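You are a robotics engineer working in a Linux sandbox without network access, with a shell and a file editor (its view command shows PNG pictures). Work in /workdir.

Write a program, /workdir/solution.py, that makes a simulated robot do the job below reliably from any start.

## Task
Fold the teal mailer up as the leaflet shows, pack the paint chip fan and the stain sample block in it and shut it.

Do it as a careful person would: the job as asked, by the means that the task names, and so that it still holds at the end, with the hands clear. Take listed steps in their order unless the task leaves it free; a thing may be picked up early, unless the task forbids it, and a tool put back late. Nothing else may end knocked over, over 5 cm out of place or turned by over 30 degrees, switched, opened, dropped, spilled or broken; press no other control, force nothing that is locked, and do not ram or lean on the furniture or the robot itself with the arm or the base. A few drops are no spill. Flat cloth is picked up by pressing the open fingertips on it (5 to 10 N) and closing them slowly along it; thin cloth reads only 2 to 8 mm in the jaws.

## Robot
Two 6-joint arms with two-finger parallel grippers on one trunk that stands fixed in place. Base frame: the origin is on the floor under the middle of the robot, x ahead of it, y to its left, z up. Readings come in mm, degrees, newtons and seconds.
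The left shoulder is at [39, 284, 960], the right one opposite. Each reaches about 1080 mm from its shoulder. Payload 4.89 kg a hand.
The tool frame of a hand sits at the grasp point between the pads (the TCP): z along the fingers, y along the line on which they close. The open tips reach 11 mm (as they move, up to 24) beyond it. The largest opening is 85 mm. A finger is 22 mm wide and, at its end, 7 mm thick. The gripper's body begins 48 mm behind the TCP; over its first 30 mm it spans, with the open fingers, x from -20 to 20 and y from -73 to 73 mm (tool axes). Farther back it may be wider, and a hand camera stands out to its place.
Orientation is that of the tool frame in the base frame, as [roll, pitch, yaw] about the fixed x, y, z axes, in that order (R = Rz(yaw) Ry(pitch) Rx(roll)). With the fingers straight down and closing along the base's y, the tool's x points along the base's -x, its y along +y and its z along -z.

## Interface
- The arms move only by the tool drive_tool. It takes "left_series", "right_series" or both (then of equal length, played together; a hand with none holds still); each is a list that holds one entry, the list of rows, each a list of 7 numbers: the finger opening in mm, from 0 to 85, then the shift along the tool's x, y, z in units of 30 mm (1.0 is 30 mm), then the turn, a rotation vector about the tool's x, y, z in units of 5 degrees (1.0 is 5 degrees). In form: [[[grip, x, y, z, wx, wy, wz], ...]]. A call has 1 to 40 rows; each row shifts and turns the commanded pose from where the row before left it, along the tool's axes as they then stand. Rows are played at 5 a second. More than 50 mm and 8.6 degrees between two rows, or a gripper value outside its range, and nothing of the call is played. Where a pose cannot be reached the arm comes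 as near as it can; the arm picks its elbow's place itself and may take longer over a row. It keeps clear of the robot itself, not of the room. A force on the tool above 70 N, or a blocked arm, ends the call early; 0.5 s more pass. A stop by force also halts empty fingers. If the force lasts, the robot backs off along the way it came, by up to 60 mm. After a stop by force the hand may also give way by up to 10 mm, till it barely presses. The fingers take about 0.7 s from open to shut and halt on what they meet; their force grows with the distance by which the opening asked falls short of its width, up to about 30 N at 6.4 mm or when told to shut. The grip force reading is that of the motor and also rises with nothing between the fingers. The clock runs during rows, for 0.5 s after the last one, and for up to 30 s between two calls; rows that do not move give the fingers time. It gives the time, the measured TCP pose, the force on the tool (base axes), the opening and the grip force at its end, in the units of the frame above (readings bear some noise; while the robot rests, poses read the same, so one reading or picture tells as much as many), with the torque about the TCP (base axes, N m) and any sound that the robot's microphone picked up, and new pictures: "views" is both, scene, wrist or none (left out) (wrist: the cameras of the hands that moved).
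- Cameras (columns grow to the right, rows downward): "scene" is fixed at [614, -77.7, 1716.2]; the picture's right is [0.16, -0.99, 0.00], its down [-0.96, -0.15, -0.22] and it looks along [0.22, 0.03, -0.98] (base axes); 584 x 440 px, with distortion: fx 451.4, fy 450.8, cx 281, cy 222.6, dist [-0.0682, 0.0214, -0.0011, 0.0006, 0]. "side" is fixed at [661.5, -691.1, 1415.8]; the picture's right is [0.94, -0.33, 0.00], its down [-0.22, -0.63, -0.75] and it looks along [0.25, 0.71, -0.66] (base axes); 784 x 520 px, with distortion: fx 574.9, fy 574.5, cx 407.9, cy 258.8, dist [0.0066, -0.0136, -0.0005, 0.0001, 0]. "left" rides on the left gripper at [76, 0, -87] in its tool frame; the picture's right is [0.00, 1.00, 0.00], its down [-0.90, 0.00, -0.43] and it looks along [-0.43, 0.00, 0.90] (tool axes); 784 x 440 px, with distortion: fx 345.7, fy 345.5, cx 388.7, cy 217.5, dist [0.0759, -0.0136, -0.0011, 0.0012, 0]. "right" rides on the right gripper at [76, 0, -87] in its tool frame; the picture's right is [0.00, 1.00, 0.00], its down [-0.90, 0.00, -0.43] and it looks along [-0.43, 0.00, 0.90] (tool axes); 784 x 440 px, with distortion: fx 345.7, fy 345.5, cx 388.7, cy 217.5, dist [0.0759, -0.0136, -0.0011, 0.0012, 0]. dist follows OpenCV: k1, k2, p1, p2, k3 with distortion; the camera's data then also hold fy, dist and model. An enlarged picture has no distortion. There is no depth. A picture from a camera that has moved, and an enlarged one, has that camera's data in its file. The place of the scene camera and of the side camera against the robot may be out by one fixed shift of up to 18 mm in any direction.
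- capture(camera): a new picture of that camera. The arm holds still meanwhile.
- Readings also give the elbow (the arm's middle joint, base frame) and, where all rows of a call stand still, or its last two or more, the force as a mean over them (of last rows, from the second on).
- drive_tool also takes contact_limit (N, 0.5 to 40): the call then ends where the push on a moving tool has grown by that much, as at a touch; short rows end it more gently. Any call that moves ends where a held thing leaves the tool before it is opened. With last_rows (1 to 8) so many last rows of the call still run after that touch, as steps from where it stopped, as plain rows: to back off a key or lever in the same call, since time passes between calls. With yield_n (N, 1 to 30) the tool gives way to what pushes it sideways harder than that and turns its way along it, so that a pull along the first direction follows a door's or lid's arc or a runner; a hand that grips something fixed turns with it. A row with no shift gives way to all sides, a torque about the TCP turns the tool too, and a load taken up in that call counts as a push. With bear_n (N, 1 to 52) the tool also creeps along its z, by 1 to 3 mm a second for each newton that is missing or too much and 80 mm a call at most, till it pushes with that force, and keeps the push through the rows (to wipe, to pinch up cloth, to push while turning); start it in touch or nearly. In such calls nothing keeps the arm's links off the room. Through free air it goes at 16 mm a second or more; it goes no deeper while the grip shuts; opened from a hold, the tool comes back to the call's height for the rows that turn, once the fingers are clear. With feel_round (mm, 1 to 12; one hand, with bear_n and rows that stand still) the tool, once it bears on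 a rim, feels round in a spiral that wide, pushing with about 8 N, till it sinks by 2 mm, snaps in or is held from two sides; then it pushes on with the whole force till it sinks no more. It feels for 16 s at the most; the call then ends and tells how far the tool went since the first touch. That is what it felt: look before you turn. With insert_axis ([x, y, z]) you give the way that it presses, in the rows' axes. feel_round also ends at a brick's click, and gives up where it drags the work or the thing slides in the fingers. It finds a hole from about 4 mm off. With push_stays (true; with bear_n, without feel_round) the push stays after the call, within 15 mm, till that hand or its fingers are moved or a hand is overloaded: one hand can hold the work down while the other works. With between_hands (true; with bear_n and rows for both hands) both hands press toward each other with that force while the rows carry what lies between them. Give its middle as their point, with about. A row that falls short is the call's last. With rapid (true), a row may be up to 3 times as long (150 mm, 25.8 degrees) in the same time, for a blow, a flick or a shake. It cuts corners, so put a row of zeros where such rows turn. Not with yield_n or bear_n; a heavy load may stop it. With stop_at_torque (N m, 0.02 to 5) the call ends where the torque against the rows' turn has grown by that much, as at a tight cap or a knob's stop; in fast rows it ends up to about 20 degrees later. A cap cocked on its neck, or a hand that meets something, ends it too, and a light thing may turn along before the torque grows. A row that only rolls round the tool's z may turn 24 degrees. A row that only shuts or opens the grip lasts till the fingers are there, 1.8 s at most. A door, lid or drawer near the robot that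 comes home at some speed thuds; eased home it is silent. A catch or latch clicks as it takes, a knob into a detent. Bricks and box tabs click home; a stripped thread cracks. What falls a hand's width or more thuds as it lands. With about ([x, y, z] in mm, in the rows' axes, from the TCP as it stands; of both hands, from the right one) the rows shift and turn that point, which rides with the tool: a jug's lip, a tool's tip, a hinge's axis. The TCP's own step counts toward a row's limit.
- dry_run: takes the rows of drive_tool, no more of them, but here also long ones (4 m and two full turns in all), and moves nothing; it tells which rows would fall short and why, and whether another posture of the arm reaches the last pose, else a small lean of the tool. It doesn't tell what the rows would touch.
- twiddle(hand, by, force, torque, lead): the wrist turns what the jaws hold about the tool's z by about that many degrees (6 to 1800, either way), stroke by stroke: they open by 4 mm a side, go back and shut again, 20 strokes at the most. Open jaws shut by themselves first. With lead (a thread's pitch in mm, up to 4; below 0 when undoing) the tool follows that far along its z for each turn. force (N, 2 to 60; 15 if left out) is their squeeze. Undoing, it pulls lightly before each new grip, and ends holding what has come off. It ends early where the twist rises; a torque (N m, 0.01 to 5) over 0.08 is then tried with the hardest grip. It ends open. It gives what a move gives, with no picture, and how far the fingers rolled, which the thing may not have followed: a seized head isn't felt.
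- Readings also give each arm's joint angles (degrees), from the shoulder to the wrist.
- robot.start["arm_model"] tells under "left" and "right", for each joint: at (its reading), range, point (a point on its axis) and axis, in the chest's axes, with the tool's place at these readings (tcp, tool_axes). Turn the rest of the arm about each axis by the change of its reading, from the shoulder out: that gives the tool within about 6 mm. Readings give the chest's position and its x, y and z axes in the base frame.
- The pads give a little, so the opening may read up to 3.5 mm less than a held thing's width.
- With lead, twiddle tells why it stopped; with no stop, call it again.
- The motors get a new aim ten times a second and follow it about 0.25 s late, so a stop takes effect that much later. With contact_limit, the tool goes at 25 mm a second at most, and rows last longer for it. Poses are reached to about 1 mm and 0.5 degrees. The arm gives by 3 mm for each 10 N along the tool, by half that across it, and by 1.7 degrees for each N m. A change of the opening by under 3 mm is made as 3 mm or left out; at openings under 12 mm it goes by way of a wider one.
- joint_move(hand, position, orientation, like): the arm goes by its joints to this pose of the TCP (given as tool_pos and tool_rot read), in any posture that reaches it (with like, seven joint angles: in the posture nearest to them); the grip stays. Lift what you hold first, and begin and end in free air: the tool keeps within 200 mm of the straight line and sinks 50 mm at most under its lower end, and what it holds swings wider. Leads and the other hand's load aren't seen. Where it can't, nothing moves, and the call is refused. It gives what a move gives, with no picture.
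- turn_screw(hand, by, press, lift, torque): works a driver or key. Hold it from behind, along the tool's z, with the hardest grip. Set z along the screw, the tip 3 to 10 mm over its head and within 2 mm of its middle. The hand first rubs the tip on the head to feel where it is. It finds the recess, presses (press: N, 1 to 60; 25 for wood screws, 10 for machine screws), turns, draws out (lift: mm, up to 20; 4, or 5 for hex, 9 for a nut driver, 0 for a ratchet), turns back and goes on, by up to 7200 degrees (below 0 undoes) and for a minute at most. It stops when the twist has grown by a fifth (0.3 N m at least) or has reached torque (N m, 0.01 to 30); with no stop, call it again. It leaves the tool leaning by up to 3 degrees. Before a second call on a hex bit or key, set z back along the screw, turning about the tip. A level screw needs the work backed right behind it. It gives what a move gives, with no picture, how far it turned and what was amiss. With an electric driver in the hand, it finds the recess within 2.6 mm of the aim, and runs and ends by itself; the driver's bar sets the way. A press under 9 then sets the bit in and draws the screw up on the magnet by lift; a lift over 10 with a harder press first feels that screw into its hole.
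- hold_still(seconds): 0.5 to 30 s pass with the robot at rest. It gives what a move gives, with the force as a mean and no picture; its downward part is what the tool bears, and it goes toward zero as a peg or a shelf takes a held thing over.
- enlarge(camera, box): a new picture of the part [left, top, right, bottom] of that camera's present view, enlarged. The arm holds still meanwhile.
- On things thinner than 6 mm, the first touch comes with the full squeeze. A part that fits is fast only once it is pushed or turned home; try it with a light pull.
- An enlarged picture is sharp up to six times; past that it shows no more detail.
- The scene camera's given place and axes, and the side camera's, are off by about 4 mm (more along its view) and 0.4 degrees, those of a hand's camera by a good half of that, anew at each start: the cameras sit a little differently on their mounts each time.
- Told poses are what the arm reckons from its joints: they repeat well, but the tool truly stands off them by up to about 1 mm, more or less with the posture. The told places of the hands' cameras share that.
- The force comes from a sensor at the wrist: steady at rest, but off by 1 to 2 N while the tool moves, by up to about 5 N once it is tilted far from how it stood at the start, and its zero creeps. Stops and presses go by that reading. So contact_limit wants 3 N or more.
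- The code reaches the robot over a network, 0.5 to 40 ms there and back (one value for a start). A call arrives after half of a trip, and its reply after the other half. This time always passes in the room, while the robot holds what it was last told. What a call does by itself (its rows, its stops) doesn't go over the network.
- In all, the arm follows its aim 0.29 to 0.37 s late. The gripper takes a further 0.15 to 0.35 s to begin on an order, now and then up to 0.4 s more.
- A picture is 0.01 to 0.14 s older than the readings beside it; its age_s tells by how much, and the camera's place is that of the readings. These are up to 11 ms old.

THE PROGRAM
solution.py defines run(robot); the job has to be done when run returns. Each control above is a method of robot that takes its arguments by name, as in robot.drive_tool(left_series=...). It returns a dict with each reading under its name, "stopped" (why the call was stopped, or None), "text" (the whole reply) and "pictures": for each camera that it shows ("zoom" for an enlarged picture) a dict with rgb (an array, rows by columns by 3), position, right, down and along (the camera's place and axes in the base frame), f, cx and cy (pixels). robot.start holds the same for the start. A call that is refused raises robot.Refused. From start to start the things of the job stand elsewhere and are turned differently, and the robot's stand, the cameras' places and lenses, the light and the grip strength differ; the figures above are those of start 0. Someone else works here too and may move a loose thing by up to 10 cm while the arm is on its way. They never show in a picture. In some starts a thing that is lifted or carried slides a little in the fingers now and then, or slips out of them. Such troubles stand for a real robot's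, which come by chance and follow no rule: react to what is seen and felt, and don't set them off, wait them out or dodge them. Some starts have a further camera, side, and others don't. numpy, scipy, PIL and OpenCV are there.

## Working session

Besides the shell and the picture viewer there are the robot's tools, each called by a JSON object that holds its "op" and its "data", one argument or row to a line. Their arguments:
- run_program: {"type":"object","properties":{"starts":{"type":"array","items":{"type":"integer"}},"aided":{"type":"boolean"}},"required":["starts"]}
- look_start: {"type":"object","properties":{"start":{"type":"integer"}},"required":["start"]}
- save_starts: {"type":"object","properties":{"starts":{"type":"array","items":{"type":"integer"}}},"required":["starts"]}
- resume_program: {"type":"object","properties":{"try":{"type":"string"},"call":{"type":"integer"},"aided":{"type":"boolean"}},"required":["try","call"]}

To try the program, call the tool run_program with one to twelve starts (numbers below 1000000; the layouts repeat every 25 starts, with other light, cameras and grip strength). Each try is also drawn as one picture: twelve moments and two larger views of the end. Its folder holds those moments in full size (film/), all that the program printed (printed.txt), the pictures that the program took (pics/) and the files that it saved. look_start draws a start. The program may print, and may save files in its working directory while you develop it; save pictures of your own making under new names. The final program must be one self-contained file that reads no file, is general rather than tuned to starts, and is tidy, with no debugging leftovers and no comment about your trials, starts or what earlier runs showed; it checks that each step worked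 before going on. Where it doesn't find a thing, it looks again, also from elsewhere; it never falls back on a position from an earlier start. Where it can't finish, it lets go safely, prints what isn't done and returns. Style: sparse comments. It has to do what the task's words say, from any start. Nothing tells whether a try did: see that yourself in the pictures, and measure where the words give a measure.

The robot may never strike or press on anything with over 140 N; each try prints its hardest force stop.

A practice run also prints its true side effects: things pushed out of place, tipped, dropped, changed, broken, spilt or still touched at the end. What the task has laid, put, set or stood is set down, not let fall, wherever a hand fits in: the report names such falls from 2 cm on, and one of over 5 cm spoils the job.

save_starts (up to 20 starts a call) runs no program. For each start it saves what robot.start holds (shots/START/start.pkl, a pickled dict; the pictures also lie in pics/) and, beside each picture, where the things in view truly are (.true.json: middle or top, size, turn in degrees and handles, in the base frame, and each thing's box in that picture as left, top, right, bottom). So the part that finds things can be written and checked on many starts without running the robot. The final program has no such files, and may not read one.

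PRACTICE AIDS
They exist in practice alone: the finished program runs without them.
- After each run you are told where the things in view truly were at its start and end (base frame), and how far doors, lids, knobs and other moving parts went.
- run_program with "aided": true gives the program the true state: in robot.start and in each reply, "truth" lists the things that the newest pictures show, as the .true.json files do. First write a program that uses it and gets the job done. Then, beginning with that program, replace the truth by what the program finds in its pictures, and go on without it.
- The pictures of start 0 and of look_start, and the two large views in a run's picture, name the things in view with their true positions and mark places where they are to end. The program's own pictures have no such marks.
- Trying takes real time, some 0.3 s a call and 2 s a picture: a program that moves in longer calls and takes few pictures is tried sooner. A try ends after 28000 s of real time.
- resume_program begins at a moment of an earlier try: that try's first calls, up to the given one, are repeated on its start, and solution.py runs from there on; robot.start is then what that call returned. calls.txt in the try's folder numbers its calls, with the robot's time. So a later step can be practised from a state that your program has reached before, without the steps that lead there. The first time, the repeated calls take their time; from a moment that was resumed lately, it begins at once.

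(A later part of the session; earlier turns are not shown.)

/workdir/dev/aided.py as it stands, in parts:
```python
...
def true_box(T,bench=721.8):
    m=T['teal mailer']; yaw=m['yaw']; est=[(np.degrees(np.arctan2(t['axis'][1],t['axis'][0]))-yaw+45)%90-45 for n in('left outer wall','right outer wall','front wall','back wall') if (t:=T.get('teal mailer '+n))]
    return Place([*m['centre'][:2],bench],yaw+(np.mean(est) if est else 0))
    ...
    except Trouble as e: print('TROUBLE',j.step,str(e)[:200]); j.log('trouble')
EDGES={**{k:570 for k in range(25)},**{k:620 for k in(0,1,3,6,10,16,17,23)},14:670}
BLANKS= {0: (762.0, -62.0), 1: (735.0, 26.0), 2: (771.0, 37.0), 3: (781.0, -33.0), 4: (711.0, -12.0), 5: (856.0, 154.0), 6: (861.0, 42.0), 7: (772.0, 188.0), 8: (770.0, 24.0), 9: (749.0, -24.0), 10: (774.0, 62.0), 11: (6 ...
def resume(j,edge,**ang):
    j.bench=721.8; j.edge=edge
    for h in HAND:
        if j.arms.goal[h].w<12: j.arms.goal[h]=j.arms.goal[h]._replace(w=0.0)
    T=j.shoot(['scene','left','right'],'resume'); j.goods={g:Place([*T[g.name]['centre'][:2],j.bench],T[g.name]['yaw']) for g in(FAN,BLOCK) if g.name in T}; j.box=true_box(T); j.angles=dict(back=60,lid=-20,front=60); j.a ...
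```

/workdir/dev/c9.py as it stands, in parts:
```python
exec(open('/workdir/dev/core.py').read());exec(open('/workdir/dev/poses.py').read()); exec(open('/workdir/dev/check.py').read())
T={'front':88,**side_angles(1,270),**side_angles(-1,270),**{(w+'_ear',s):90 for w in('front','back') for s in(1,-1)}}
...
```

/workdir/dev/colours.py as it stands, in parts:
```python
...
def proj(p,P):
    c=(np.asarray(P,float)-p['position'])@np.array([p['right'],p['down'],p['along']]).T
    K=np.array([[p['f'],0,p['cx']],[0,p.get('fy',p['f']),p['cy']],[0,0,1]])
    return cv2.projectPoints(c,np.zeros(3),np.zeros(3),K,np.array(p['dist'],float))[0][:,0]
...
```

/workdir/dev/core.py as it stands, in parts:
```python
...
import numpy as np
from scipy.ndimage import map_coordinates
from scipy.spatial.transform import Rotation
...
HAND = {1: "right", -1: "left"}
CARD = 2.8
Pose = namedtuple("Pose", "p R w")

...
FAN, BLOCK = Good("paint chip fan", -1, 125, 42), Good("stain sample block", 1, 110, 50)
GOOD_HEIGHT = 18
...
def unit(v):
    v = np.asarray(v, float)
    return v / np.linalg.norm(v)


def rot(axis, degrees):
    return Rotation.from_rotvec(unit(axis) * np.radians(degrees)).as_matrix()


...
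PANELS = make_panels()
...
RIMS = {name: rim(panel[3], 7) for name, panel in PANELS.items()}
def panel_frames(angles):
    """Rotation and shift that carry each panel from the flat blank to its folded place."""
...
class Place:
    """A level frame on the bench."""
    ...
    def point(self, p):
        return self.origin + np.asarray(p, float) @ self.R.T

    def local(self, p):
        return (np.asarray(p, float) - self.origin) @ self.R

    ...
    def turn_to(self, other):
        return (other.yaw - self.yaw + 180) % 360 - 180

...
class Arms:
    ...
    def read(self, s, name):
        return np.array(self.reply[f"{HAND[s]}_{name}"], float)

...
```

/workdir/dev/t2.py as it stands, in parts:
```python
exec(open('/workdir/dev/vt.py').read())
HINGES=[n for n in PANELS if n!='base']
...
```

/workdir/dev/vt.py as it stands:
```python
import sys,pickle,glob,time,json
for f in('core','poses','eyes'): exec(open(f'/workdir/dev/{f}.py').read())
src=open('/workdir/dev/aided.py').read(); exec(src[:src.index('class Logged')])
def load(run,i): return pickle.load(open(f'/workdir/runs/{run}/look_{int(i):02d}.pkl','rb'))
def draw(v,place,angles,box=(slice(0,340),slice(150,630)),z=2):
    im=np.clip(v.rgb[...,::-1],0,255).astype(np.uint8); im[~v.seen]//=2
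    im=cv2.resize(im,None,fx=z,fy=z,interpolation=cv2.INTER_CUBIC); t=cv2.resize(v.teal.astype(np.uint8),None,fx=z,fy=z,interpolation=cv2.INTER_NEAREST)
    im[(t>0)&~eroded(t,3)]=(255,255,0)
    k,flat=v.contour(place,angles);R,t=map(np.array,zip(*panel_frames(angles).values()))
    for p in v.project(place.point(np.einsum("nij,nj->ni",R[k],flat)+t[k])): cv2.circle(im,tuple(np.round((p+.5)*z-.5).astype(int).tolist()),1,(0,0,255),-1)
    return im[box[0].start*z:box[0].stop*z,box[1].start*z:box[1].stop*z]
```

View /workdir/dev/v.png

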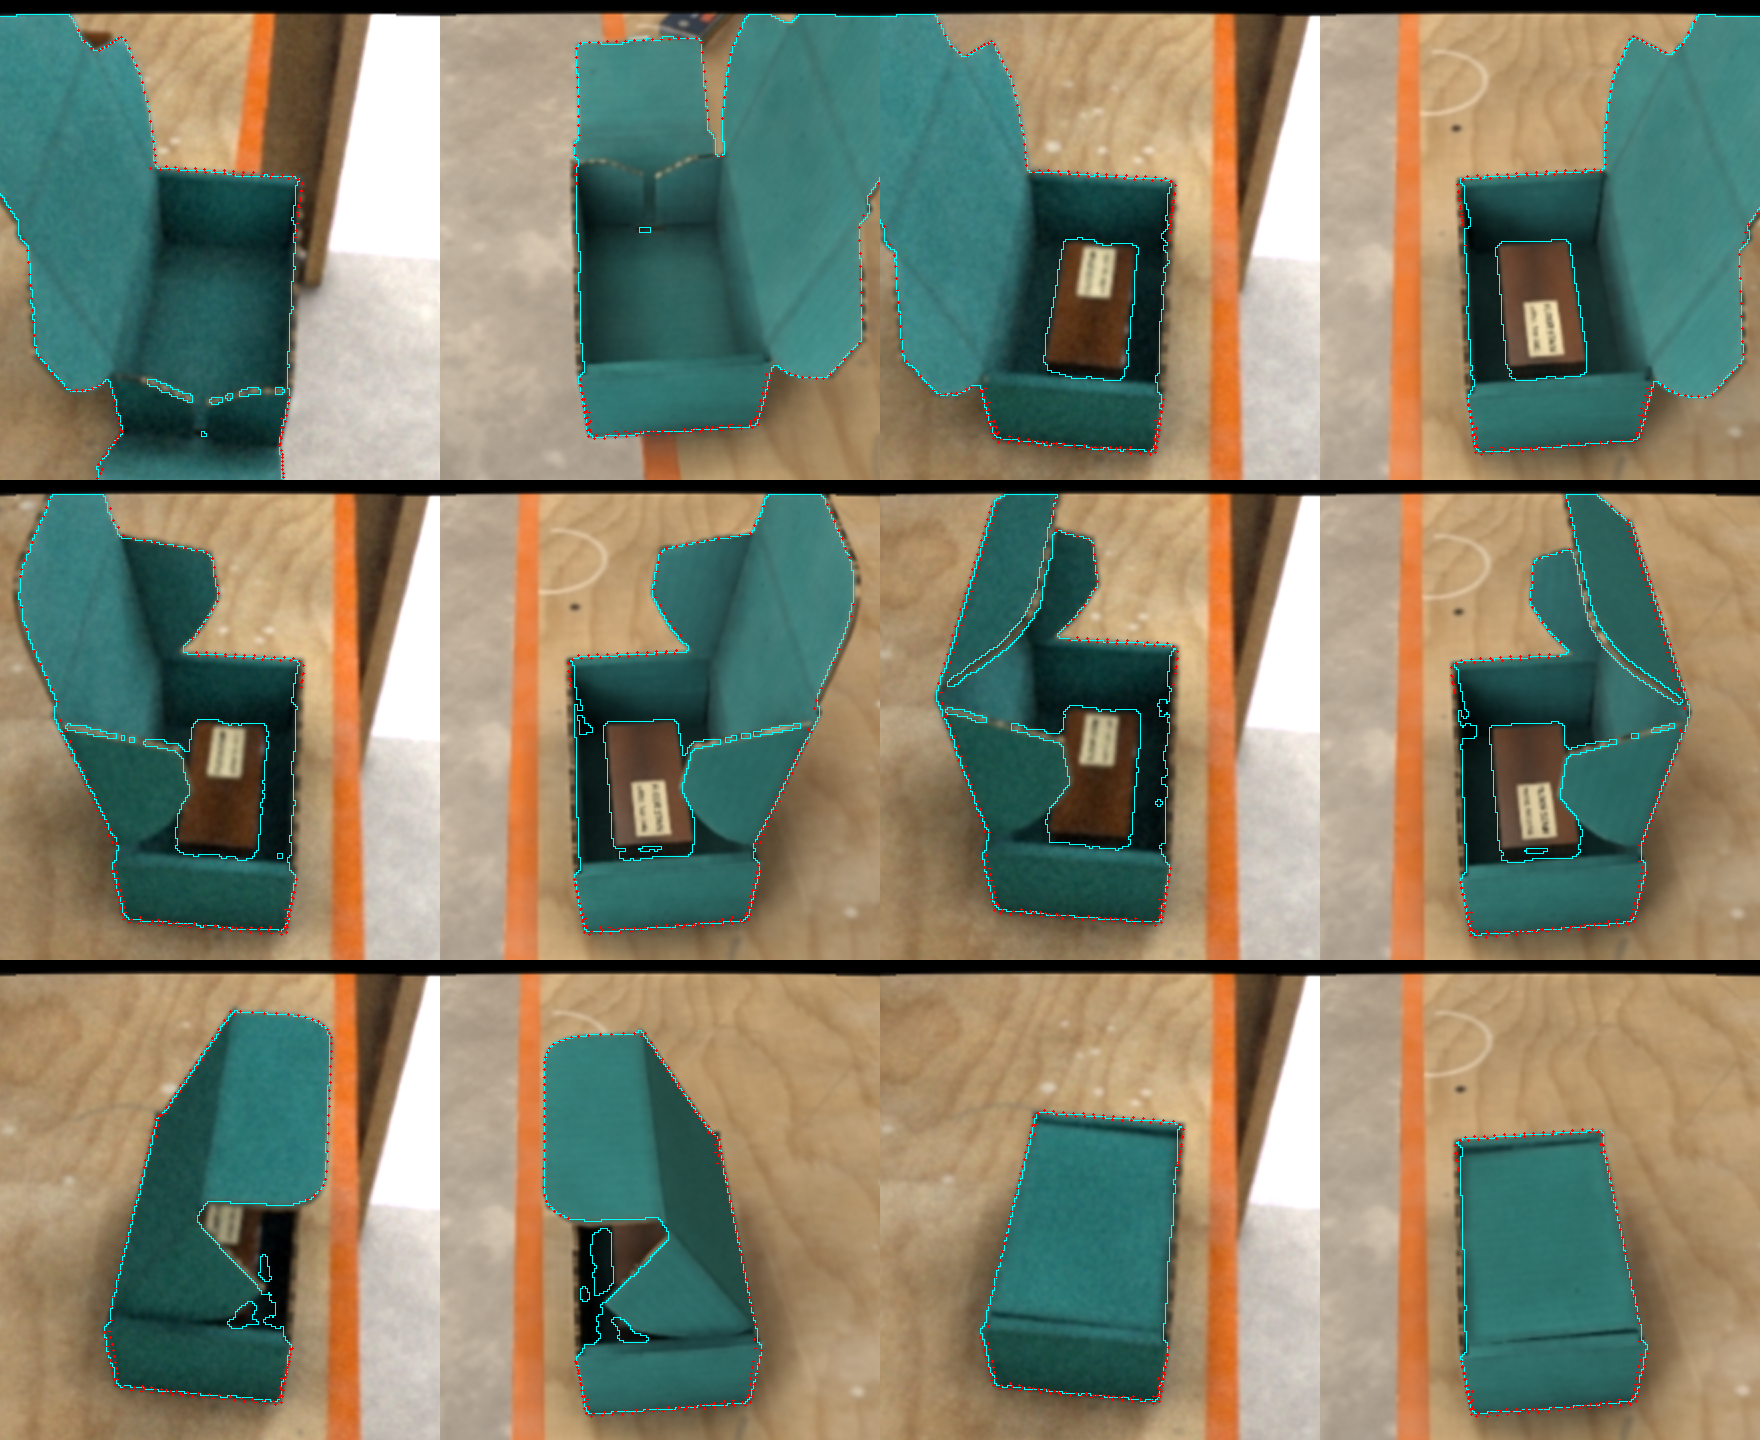

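```bash
cd /workdir
cat > dev/eyes.py <<'E'


# ---------------------------------------------------------------- seeing

WOOD = np.float32([180, 150, 110])
SLABS = {name: np.array([(*p, z) for p in panel[3] for z in (0, CARD)]) for name, panel in PANELS.items()}
BLANK_AREA = sum(cv2.contourArea(np.float32(panel[3])) for panel in PANELS.values())
BLANK_MIDDLE = np.array([0, 53, 0])
OPEN_FINGERS = [(np.array([(x, s * y, z) for x in xs for y in ys for z in zs]) - CAMERA)
                @ np.array([[0, 1, 0], [-0.9, 0, -0.43], [-0.43, 0, 0.9]]).T
                for xs, ys, zs in (((-15, 15), (37, 62), (15, -40)), ((-24, 24), (22, 80), (-33, -55))) for s in HAND]


def greenness(rgb):
    """Zero for wood and for grey, high for teal, below zero for walnut."""
    return rgb @ np.float32([-0.57, 1, -0.43])


def morph(mask, operation, size):
    disc = cv2.getStructuringElement(cv2.MORPH_ELLIPSE, (size, size))
    return cv2.morphologyEx(mask.astype(np.uint8), operation, disc) > 0


def outlines(mask):
    found, _ = cv2.findContours(mask.astype(np.uint8), cv2.RETR_EXTERNAL, cv2.CHAIN_APPROX_NONE)
    return sorted(found, key=cv2.contourArea, reverse=True)


def sample(image, pixels, beyond=0):
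    return map_coordinates(image, pixels.T[::-1], float, order=1, cval=beyond)


class View:
    """An undistorted picture, its colours scaled so that the bench always looks alike."""

    def __init__(self, camera, picture, mount):
        self.camera, self.mount = camera, mount
        self.lens = np.array([[picture["f"], 0, picture["cx"]], [0, picture.get("fy", picture["f"]), picture["cy"]], Z])
        self.position = np.array(picture["position"], float)
        self.axes = np.array([picture[axis] for axis in ("right", "down", "along")], float)
        rgb, dist = np.float32(picture["rgb"]), np.array(picture.get("dist", [0] * 5), float)
        self.seen = cv2.undistort(np.ones(rgb.shape[:2], np.float32), self.lens, dist) > 0.99
        if camera in HAND.values():
            self.seen &= ~self.covered(map(self.pixels, OPEN_FINGERS))
        rgb = cv2.GaussianBlur(cv2.undistort(rgb, self.lens, dist), (0, 0), 0.7)
        r, g, b = rgb.transpose(2, 0, 1)
        wood = self.seen & (r > g) & (g > b) & (g > 0.65 * r) & (b < 0.8 * r) & (b > 0.4 * r) & (r > 60)
        self.rgb = rgb * (WOOD / np.median(rgb[wood], axis=0) if wood.sum() > 2000 else 1)
        green, light = greenness(self.rgb), self.rgb.mean(2) + 8
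        peak = cv2.dilate(cv2.blur(green, (3, 3)), np.ones((5, 5)))
        teal = (green > 0.1 * light) & (green > np.minimum(0.5 * peak, 0.3 * light)) & (peak > 4)
        teal = morph(cv2.medianBlur(teal.astype(np.uint8), 3), cv2.MORPH_CLOSE, 3)
        self.outside = np.where(teal, 0.5 - distance_transform_edt(teal), distance_transform_edt(~teal) - 0.5)
        self.teal = teal & self.seen
        self.patches = cv2.connectedComponents(morph(self.teal, cv2.MORPH_CLOSE, 7).astype(np.uint8))[1]
        self.background = ~binary_fill_holes(teal | (light < 85)) & self.seen

    def pixels(self, points):
        return (points @ self.lens.T)[..., :2] / np.maximum(points[..., 2:], 1)

    def project(self, points, mount=None):
        mount = self.mount if mount is None else mount
        return self.pixels(((points - self.position) @ self.axes.T - mount[:3]) @ cv2.Rodrigues(np.radians(mount[3:]))[0])

    def covered(self, polygons):
        mask = np.zeros(self.seen.shape, np.uint8)
        for polygon in polygons:
            cv2.fillConvexPoly(mask, cv2.convexHull(np.int32(np.clip(polygon, -9000, 9000) * 8)), 1, shift=3)
        return mask > 0

    def silhouette(self, place, angles):
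        return self.covered(self.project(place.point(SLABS[name] @ R.T + t)) for name, (R, t) in panel_frames(angles).items())

    def contour(self, place, angles):
        """The points of the panels' rims that stand against the background: their panels and flat places."""
        hidden, numbers, chosen = self.silhouette(place, angles) | ~self.seen, [], []
        for number, (name, (R, t)) in enumerate(panel_frames(angles).items()):
            points, directions = RIMS[name]
            facing = unit(self.position - place.point(R @ points.mean(0) + t)) @ place.R @ R[:, 2]
            points = points + Z * CARD * (facing > 0)
            here, ahead = (self.project(place.point(p @ R.T + t)) for p in (points, points + directions))
            normal = (ahead - here)[:, ::-1] * [1, -1]
            normal /= np.linalg.norm(normal, axis=1, keepdims=True) + 1e-9
            normal *= np.sign(((here - here.mean(0)) * normal).sum(1, keepdims=True))
            free = (sample(self.seen, here - 3 * normal) > 0.9) & (abs(facing) > 0.2)
            for step in (4, 6):
                free &= sample(hidden, here + step * normal, 1) < 0.1
            numbers += [number] * free.sum()
            chosen.append(points[free])
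        return np.array(numbers, int), np.vstack(chosen)

    def patch(self, model):
        """The patch of teal that lies most on and round this silhouette."""
        counts = np.bincount(self.patches[morph(model, cv2.MORPH_DILATE, 31)], minlength=2)
        return self.patches == 1 + counts[1:].argmax()

    def misfit(self, place, angles):
        """The share of this mailer's silhouette by which it clearly differs from the picture."""
        model = self.silhouette(place, angles)
        wrong = (self.patch(model) & ~model) | (model & self.background)
        return (morph(wrong, cv2.MORPH_OPEN, 7).sum() + 1) / ((model & self.seen).sum() + 1)

    def from_above(self, xs, ys, height):
        """A level plane as a picture, its rows along x; what is not seen is NaN."""
        grid = np.stack(np.broadcast_arrays(xs, ys[:, None], height), -1)
        rgb = np.float32(np.where(self.seen[..., None], self.rgb, np.nan))
        return cv2.remap(rgb, np.float32(self.project(grid)), None, cv2.INTER_LINEAR, borderValue=[np.nan] * 3)


def fit(views, place, angles, bend=5.0, lift=0.3, calibrate=False):
    """Draw the mailer's contour onto the teal in the views by its place, its creases and the cameras' mounts."""
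    creases = list(PANELS)[1:] if bend else []
    cameras = sorted({view.camera for view in views}) if calibrate else []
    start = np.array([*place.origin, place.yaw, *(angles.get(name, 0.0) for name in creases), *[0] * 6 * len(cameras)])
    spread = np.array([50, 50, lift, 20, *[bend] * len(creases), *([2.0] * 3 + [0.2] * 3) * len(cameras)])

    def unpack(x):
        return Place(x[:3], x[3]), dict(zip(creases, x[4:])), dict(zip(cameras, x[4 + len(creases):].reshape(-1, 6)))

    def gaps(x, contours):
        place, angles, mounts = unpack(x)
        R, t = map(np.array, zip(*panel_frames(angles).values()))
        rims = [place.point(np.einsum("nij,nj->ni", R[k], flat) + t[k]) for k, flat in contours]
        return np.concatenate([sample(view.outside, view.project(points, mounts.get(view.camera)))
                               for view, points in zip(views, rims)])

    x, probe = start.copy(), np.minimum(spread, 4) / 4
    for width in (10, 8, 6, 4, 3, 2, 1.5, 1, 1, 1):
        contours = [view.contour(*unpack(x)[:2]) for view in views]
        gap = gaps(x, contours)
        slope = np.array([gaps(x + d, contours) - gaps(x - d, contours) for d in np.diag(probe)]).T / (2 * probe)
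        weight = 0.5 / (1 + (gap / width) ** 2) ** 2
        x -= np.linalg.solve(slope.T * weight @ slope + np.diag(spread ** -2.0),
                             slope.T * weight @ gap + (x - start) / spread ** 2)
    return unpack(x)


def search(views, place, angles, creases):
    """Shift the mailer and swing these creases, one by one, until it covers the teal best."""
    patches = [view.patch(view.silhouette(place, angles)) for view in views]

    def cost(place, tried):
        models = [view.silhouette(place, tried) for view in views]
        return (sum(np.count_nonzero(np.where(model, view.background, patch)) for view, model, patch in zip(views, models, patches))
                + 3 * sum(abs(tried.get(name, 0) - angles.get(name, 0)) for name in creases))

    best = dict(angles)
    for step in (24, 10, 4, 2):
        moves = np.vstack([np.zeros(3), np.diag([1, 1, 0.4]), -np.diag([1, 1, 0.4])]) * step
        for _ in range(12):
            nearby = [Place(place.origin + [x, y, 0], place.yaw + turn) for x, y, turn in moves]
            place = min(nearby, key=lambda p: cost(p, best))
            if place is nearby[0]:
                break
        for name in creases:
            values = best.get(name, 0) + np.arange(-4, 5) * step
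            best[name] = min(values[(values > -45) & (values < 135)], key=lambda a: cost(place, {**best, name: a}), default=0)
    return place, best


def find_blank(view):
    """The flat blank's place from its shape alone; its size in the picture tells its height."""
    found = []
    for outline in outlines(view.patches > 0)[:3]:
        rays = np.c_[outline[:, 0], np.ones(len(outline))] @ np.linalg.inv(view.lens).T @ view.axes
        shape = cv2.moments(np.float32(1000 * rays[:, :2] / np.maximum(-rays[:, 2:], 0.1)))
        if shape["m00"] < BLANK_AREA / 3:
            continue
        middle = view.position + np.sqrt(BLANK_AREA / shape["m00"]) * np.array(
            [shape["m10"] / shape["m00"], shape["m01"] / shape["m00"], -1000])
        patch = view.patches == view.patches[tuple(outline[0, 0, ::-1])]
        place = min((Place(middle - rot(Z, yaw) @ BLANK_MIDDLE, yaw) for yaw in range(0, 360, 5)),
                    key=lambda p: np.count_nonzero(view.silhouette(p, {}) ^ patch))
        for _ in range(2):
            place = fit([view], place, {}, bend=0, lift=80)[0]
        gap = sample(view.outside, view.project(place.point(view.contour(place, {})[1])))
        if np.count_nonzero(abs(gap) < 1.5) > 150:
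            found.append(place)
    return found[0] if found else None


def find_edge(view, bench):
    """How far ahead the bench begins, from the orange tape along its edge; the camera must be over the bench."""
    xs = np.arange(view.position[0] - 400, view.position[0], 0.5)
    r, g, b = view.from_above(xs, np.arange(-450, 450, 5.0), bench).transpose(2, 0, 1)
    tape = (r > 110) & (g < 0.66 * r) & (b < 0.42 * r)
    starts = [xs[row.argmax()] for row in tape if 24 < row.sum() < 44 and row[row.argmax():][:24].all()]
    return float(np.median(starts)) if len(starts) > 20 else None


def looks_like(good, rgb):
    r, _, b = np.moveaxis(rgb, -1, 0)
    green = greenness(rgb) / (rgb.mean(-1) + 8)
    return (b > 0.85 * r) & (green < 0.08) if good is FAN else (b < 1.0 * r) & (green < -0.06)


def find_good(view, good, edge, bench):
    """The place of a thing that lies flat on the bench, by its colour and its size."""
    xs, ys = np.arange(edge - 20, edge + 520, 1.5), np.arange(-750, 750, 1.5)
    rgb = view.from_above(xs, ys, bench + GOOD_HEIGHT - 3)
    odd = (looks_like(FAN, rgb) | looks_like(BLOCK, rgb)) & (xs > edge + 4)
    odd = morph(binary_fill_holes(morph(odd, cv2.MORPH_CLOSE, 5)), cv2.MORPH_OPEN, 17)
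    found = []
    for outline in outlines(odd):
        middle, size, turn = cv2.minAreaRect(outline)
        inner = cv2.fillPoly(np.zeros(odd.shape, np.uint8), [outline], 1) > 0
        excess = np.sort(size) * 1.5 - [good.width, good.length]
        if (-8 < excess.min() and excess.max() < 20 and looks_like(good, rgb[inner]).mean() > 0.45
                and not np.isnan(rgb[morph(inner, cv2.MORPH_DILATE, 7)]).any()):
            place = Place([xs[0] + 1.5 * middle[0], ys[0] + 1.5 * middle[1], bench], turn + 90 * (size[1] > size[0]))
            found.append((abs(excess).sum(), place))
    return min(found, key=lambda pair: pair[0])[1] if found else None
E
python3 - <<'E'
c=open('/workdir/dev/core.py').read()
c=c.replace("from scipy.ndimage import map_coordinates","from scipy.ndimage import binary_fill_holes, distance_transform_edt, map_coordinates")
c=c.replace('CARD = 2.8\n','CAMERA = np.array([76, 0, -87])\nCARD = 2.8\n')
open('/workdir/dev/core.py','w').write(c)
v=open('/workdir/dev/vt.py').read().replace('~eroded(t,3)','~morph(t,cv2.MORPH_ERODE,3)')
v+='''EDGES={**{k:570 for k in range(25)},**{k:620 for k in(0,1,3,6,10,16,17,23)},14:670}
def shot(k):
    st=pickle.load(open(f'/workdir/shots/{k}/start.pkl','rb'));return st['pictures'],{t['name']:t for f in glob.glob(f'/workdir/shots/{k}/pics/*.true.json') for t in json.load(open(f))['things']}
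def gerr(T,g,p):
    t=Place([*T[g.name]['centre'][:2],721.8],T[g.name]['yaw']); d=t.local(p.origin); return f'{d[0]:.0f},{d[1]:.0f},{(t.turn_to(p)+90)%180-90:.0f}'
'''
open('/workdir/dev/vt.py','w').write(v)
E
cat > dev/t3.py <<'E'
exec(open('/workdir/dev/vt.py').read())
A=np.array([[cv2.moments(np.float32(p[3]))[m] for m in('m00','m10','m01')] for p in PANELS.values()]).sum(0); print(A[1:]/A[0])
for k in range(25):
    P,T=shot(k); tb=true_box(T); o=f'{k:2}'
    for c,p in P.items():
        v=View(c,p,np.zeros(6)); b=find_blank(v); o+=f' |{c[:2]} '+('-' if b is None else f'{(b.origin-tb.origin).round().astype(int)}{tb.turn_to(b):.0f}')
        for g in(FAN,BLOCK):
            p=find_good(v,g,EDGES[k],721.8); o+=' '+('-' if p is None else gerr(T,g,p))
    print(o)
E
time python3 dev/t3.py
```

```text
[ 0.  53.6]
 0 |sc [8 1 2]-1 10,-0,0 - |ri - - - |le - -6,-1,1 - |si [ 8 -9 -9]-0 2,-28,1 6,14,0
 1 |sc [-3  7 -5]0 -2,7,1 - |ri [ 1 -1  3]-0 - - |le - - - |si [-9  0 -9]0 -4,5,0 -
 2 |sc [10  6 -7]0 6,-6,-0 - |ri - - -5,-5,0 |le - -6,-1,-0 - |si [ 2 11 -5]0 8,13,0 -
 3 |sc [13  1  2]-0 -3,12,0 - |ri - - - |le - - - |si [-3 -2  2]-1 5,1,1 -
 4 |sc [-2  3  0]0 -3,-3,1 - |ri - - 1,-1,-0 |le - -4,-8,0 - |si - -6,9,1 -
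 5 |sc [-4  6 -2]0 5,5,1 - |ri - - -1,3,0 |le - 0,2,0 - |si [-9 -1  0]-0 -0,10,0 -
 6 |sc [-17   8 -15]-0 -15,12,1 - |ri - - - |le - -9,3,0 - |si [-10  -5  -4]0 -15,-4,1 -
 7 |sc [-9  3 -6]0 - - |ri [-2 -3 -5]0 - - |le [ 2  0 -4]0 - - |si [-18   4  -3]1 23,4,2 20,9,0
 8 |sc [-15  -5  -4]-0 16,-9,0 - |ri - - - |le - -0,-3,0 - |si [-9 -8 -4]-0 21,-0,0 9,-12,0
 9 |sc [-5 12  7]-0 - - |ri - - - |le - -2,4,-0 - |si [-17  -2  -2]0 -3,19,-0 -
10 |sc [-1 13  2]0 -4,-12,0 - |ri - - - |le - 0,2,1 - |si [ 7  6 -1]0 -7,-4,1 -
11 |sc [-2  1 -8]0 - - |ri - - - |le - - - |si [-2  6 -2]0 -2,4,-0 6,9,0
12 |sc [ -6  -3 -11]-0 7,8,2 -6,8,-0 |ri - - - |le [0 0 4]0 - - |si [ -5   4 -11]-0 19,-9,1 -3,35,2
13 |sc [ 12  -8 -12]1 15,-8,0 - |ri - - - |le - 0,-1,0 - |si [5 4 6]0 3,9,-0 -
14 |sc [ -7 -11   6]0 -10,-10,-1 - |ri - - 2,-2,0 |le - -6,2,0 - |si [ 2 -7 -2]0 -3,-6,0 -
15 |sc [-8  7 -8]-0 9,4,1 13,4,-0 |ri - - - |le - - - |si [-12  -8   3]-0 4,12,-0 -
16 |sc [-6  7  3]0 9,1,1 - |ri - - -1,-3,0 |le - -4,6,5 - |si [-9  7  0]0 17,4,0 -
17 |sc [-12   2  -5]-0 9,-7,0 - |ri - - - |le [-3  2  4]0 - - |si [-12   5  -9]0 1,-8,-0 -
18 |sc [14 -6 -4]0 - - |ri [-5  0  1]0 - - |le - -1,-0,1 - |si - -9,-0,1 -
19 |sc [12 -6  3]-0 -14,3,0 - |ri - - 0,5,-0 |le - -1,-1,1 - |si [14 -4 -6]0 -16,-3,-0 7,-23,0
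20 |sc [ 6 -7 -3]0 0,9,0 -8,1,-1 |ri - 42,514,-30 0,-0,0 |le - 3,3,4 11,-3,0 |si [6 3 0]-0 -6,1,-1 -0,-13,1
21 |sc [ 7 -4  4]0 - 5,-8,-0 |ri - - - |le - -7,-1,2 - |si - -0,-7,1 3,-1,-0
22 |sc [8 4 0]0 4,2,0 - |ri - - - |le - -3,4,0 - |si [3 8 2]-0 3,6,0 -
23 |sc [-1 10 -4]-0 -5,-7,1 - |ri - - - |le - - - |si [-5 13 -9]0 -5,-21,0 -23,28,0
24 |sc [ 11   4 -14]-0 10,1,-0 - |ri - - 0,4,-0 |le - -3,-1,-1 - |si [ 10 -10  -5]0 14,-19,-1 -
real	0m36.660s
user	0m36.453s
sys	0m1.288s
```

```bash
cd /workdir; cat > dev/t4.py <<'E'
exec(open('/workdir/dev/vt.py').read())
tiles=[]
for k in (0,1,3,4,7,8,11,13,17,18,22,23):
    P,T=shot(k)
    for c in('scene','right'):
        v=View(c,P[c],np.zeros(6)); x,y=T[BLOCK.name]['centre'][:2]
        rgb=v.from_above(np.arange(x-90,x+90,1.5),np.arange(y-90,y+90,1.5),737)
        g=greenness(rgb)/(rgb.mean(-1)+8); m=np.stack([looks_like(FAN,rgb),rgb[...,1]<.7*rgb[...,0],looks_like(BLOCK,rgb)],-1)*255
        tiles.append(np.hstack([np.nan_to_num(rgb[...,::-1]).clip(0,255),np.repeat(np.nan_to_num(128+g*800).clip(0,255)[...,None],3,2),m]).astype(np.uint8))
cv2.imwrite('/workdir/dev/v.png',np.vstack([np.hstack(tiles[i:i+4]) for i in range(0,len(tiles),4)]))
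E
python3 dev/t4.py
```

```text
(no output)
```

View /workdir/dev/v.png

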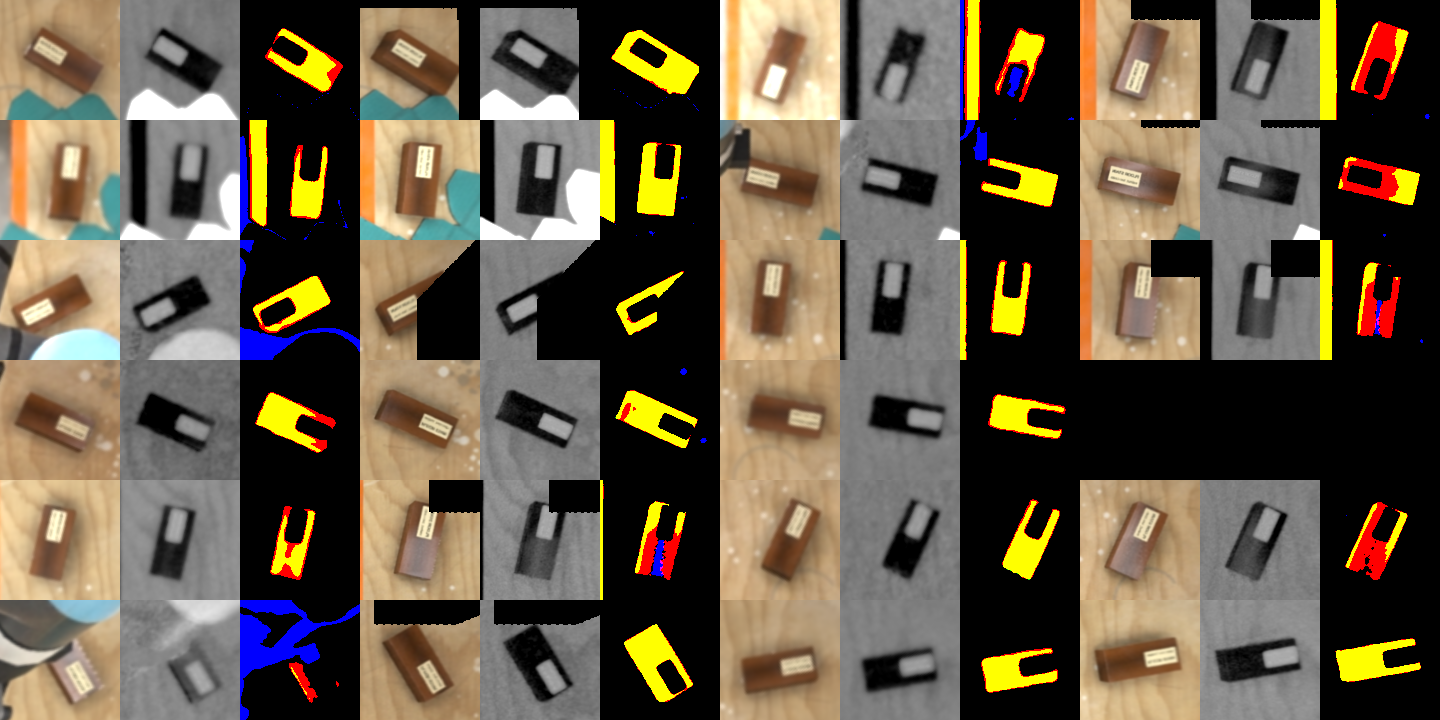

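```bash
cd /workdir; python3 - <<'E'
e=open('dev/eyes.py').read()
e=e[:e.index('def looks_like')]+'''def likeness(good, rgb):
    """From 0 to 1, how much each pixel has this thing's colour: navy or walnut."""
    r, _, b = np.moveaxis(rgb + 4, -1, 0)
    green = greenness(rgb) / (rgb.mean(-1) + 8)
    like = (b / r - 0.75) / 0.6 * (green < 0.09) if good is FAN else (-green - 0.02) / 0.07 * (b < 1.05 * r)
    return np.float32(np.clip(np.nan_to_num(like), 0, 1))


def find_good(view, good, xs, ys, floor):
    """The best match for a thing that lies flat within these bounds: how well it matches, and its place."""
    def match(xs, ys, turns, grain):
        xs, ys = (np.arange(low - 80, high + 80, grain) for low, high in (xs, ys))
        like, margin = likeness(good, view.from_above(xs, ys, floor + GOOD_HEIGHT - 2)), int(80 / grain)
        offsets = np.stack([*np.meshgrid(*[np.arange(-margin, margin + 1) * grain] * 2)], -1)
        best = []
        for turn in turns:
            beyond = (abs(offsets @ rot(Z, turn)[:2, :2]) - [good.length / 2, good.width / 2]).max(-1)
            body, ring = np.clip(0.5 - beyond / 5, 0, 1), np.clip(np.minimum(beyond, 13 - beyond) / 3, 0, 1)
            scores = cv2.matchTemplate(like, np.float32(body / body.sum() - ring / ring.sum()), cv2.TM_CCORR)
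            _, score, _, (column, row) = cv2.minMaxLoc(scores)
            best.append((score, xs[column + margin], ys[row + margin], turn))
        return max(best)

    _, x, y, turn = match(xs, ys, range(0, 180, 10), 3.0)
    score, x, y, turn = match((x - 8, x + 8), (y - 8, y + 8), range(turn - 8, turn + 9), 1.0)
    return score, Place([x, y, floor], turn)
'''
e=e.replace("BLANK_MIDDLE = np.array([0, 53, 0])","BLANK_MIDDLE = np.array([0, 53.6, 0])")
open('dev/eyes.py','w').write(e)
E
cat > dev/t3.py <<'E'
exec(open('/workdir/dev/vt.py').read())
for k in range(25):
    P,T=shot(k); tb=true_box(T); o=f'{k:2}'
    for c,p in P.items():
        v=View(c,p,np.zeros(6)); o+=f' |{c[:2]}'
        for g in(FAN,BLOCK):
            sc,p=find_good(v,g,(EDGES[k]+10,EDGES[k]+450),(-650,650),721.8); far=np.linalg.norm(p.origin[:2]-T[g.name]['centre'][:2])>45
            o+=f' {sc*100:.0f}'+('X' if far else ':'+gerr(T,g,p))
    print(o)
E
time python3 dev/t3.py
```

```text
 0 |sc 57X 65:-5,2,-1 |ri 2X 52:-11,-18,-27 |le 54:-5,-1,0 41X |si 45:2,-28,1 69:8,14,0
 1 |sc 55:-3,8,0 60:6,-2,1 |ri 3X 59:0,1,0 |le 43:3,5,-4 38X |si 66:-4,5,0 49X
 2 |sc 49X 68:-1,14,0 |ri 4X 60:-6,-5,0 |le 52:-6,-0,0 70:-18,1,0 |si 67:8,11,0 71:-33,16,-1
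 3 |sc 55X 66:-2,12,0 |ri 3X 60:2,-2,1 |le 43:-4,-1,0 38X |si 61:6,-1,0 67:-15,-6,2
 4 |sc 56:-3,-3,0 69:0,-3,0 |ri 2X 68:2,-1,0 |le 54:-5,-5,0 37X |si 69:-7,8,1 53X
 5 |sc 63:5,6,0 58:2,-7,0 |ri 5X 65:-1,3,0 |le 52:-0,4,0 40X |si 68:-0,10,0 59:3,-14,-20
 6 |sc 55:-16,12,0 67:24,-7,0 |ri 3X 50:8,1,1 |le 62:-7,3,0 41X |si 49:-15,-6,1 68:8,9,0
 7 |sc 54X 68:15,-1,0 |ri 3X 43X |le 17:5,6,-4 49X |si 37:24,8,0 57:20,9,2
 8 |sc 52:16,-9,0 69:1,-15,0 |ri 4X 55:-0,-4,0 |le 53:0,-4,0 40X |si 54:23,1,0 73:10,-11,0
 9 |sc 58X 56:9,10,0 |ri 1X 65:-3,22,6 |le 64:-2,5,0 38X |si 30:-5,20,-1 70:-13,14,0
10 |sc 63:-4,-12,0 70:-10,-11,0 |ri 30X 56:0,-10,-8 |le 53:1,2,0 49X |si 63:-7,-4,0 58:-16,-4,2
11 |sc 62X 53:-6,6,0 |ri 7X 72:-8,0,0 |le 58:-2,-1,0 37X |si 36:-2,3,0 47:9,9,0
12 |sc 37:5,8,0 67:-7,8,0 |ri 5X 58:-2,2,-1 |le 54:-1,1,0 47X |si 63:20,-9,0 63X
13 |sc 48:15,-9,0 68:8,-7,0 |ri 2X 37X |le 54:0,-2,0 38X |si 48:4,8,-1 70:1,5,0
14 |sc 59:-11,-9,-1 59:0,10,0 |ri 4X 66:2,-1,0 |le 57:-3,4,0 50X |si 66:-3,-5,0 58:-6,-13,-19
15 |sc 57:9,5,0 68:12,4,0 |ri 6X 59X |le 58:3,4,0 42X |si 54X 56:2,19,40
16 |sc 58:9,2,0 68:-10,-1,0 |ri 4X 64:-2,-3,1 |le 61:-3,2,1 39X |si 53:13,4,0 56X
17 |sc 52:9,-6,0 67:-5,-10,0 |ri 6X 52:-1,-1,1 |le 43:-1,-5,1 41X |si 46:0,-7,0 45X
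18 |sc 46X 69:6,14,0 |ri 7X 55:-2,-5,1 |le 66:-1,1,0 39X |si 56X 56X
19 |sc 58:-14,4,-1 67:-8,-11,1 |ri 13X 58:1,5,1 |le 56:-1,-1,0 6X |si 67:-17,-3,0 57:8,-23,-1
20 |sc 54:1,10,0 70:-8,1,0 |ri 10X 69:0,0,1 |le 51:4,-0,-1 53:5,-3,-1 |si 65:-6,1,-1 56:-5,-25,-21
21 |sc 41:17,-5,1 60:4,-8,1 |ri 4X 48:10,23,10 |le 49:-7,-2,0 37X |si 69:-0,-7,1 54:-13,9,26
22 |sc 60:4,1,0 46X |ri 9X 56:-1,17,18 |le 62:-2,4,0 50X |si 69:3,7,0 62X
23 |sc 60:-5,-6,0 66:-5,14,0 |ri 1X 71:-9,-1,0 |le 0X 50X |si 61:-5,-21,1 60X
24 |sc 52:10,1,-1 57:12,10,2 |ri 1X 72:1,4,0 |le 53:-3,-0,-1 42X |si 29:14,-19,-1 64:8,-17,-1
real	0m22.733s
user	0m22.943s
sys	0m0.627s
```

```bash
cd /workdir; python3 - <<'E'
e=open('dev/eyes.py').read()
e=e.replace('''    like = (b / r - 0.75) / 0.6 * (green < 0.09) if good is FAN else (-green - 0.02) / 0.07 * (b < 1.05 * r)
''','''    if good is FAN:
        like = (b / r - 0.75) / 0.6 * (green < 0.09) * (b < r + 45 + 50 * (b < 140))
    else:
        like = (-green - 0.02) / 0.07 * (b < 1.05 * r) * (b > r - 118)
''')
open('dev/eyes.py','w').write(e)
E
cat > dev/t3.py <<'E'
exec(open('/workdir/dev/vt.py').read())
tiles=[];good={FAN:[],BLOCK:[]}
for k in range(25):
    P,T=shot(k); tb=true_box(T)
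    for c,p in P.items():
        v=View(c,p,np.zeros(6))
        for g in(FAN,BLOCK):
            sc,p=find_good(v,g,(EDGES[k]+25,EDGES[k]+450),(-650,650),721.8); far=np.linalg.norm(p.origin[:2]-T[g.name]['centre'][:2])>45
            if not far and c in('scene','side'): good[g].append(round(sc*100))
            if (far and sc>.3) or (not far and sc<.42 and c in('scene','side')):
                x,y=p.origin[:2]; rgb=v.from_above(np.arange(x-100,x+100,1.5),np.arange(y-100,y+100,1.5),737)
                t=np.hstack([np.nan_to_num(rgb[...,::-1]).clip(0,255),np.repeat(likeness(g,rgb)[...,None]*255,3,2)]).astype(np.uint8); cv2.putText(t,f"{k}{c[:2]} {g.name[0]} {sc:.2f}{'X' if far else ''}",(1,12),0,.5,(0,255,0)); tiles.append(t[:133,:266])
print({g.name:sorted(v) for g,v in good.items()})
while len(tiles)%6: tiles.append(tiles[0]*0)
cv2.imwrite('/workdir/dev/v.png',np.vstack([np.hstack(tiles[i:i+6]) for i in range(0,len(tiles),6)]))
E
time python3 dev/t3.py
```

```text
{'paint chip fan': [27, 29, 30, 36, 37, 37, 37, 45, 46, 46, 48, 48, 48, 50, 51, 52, 52, 52, 53, 53, 53, 54, 54, 55, 55, 56, 56, 57, 57, 57, 58, 58, 58, 58, 59, 60, 60, 61, 63, 63, 63, 64, 65, 65, 65, 66, 66, 66, 68], 'stain sample block': [19, 39, 47, 47, 53, 54, 56, 56, 56, 57, 57, 57, 58, 58, 58, 59, 59, 60, 60, 64, 65, 66, 66, 67, 67, 67, 67, 67, 68, 68, 68, 68, 68, 68, 69, 69, 69, 69, 70, 70, 70, 70, 71, 73]}
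real	0m21.260s
user	0m21.575s
sys	0m0.510s
```

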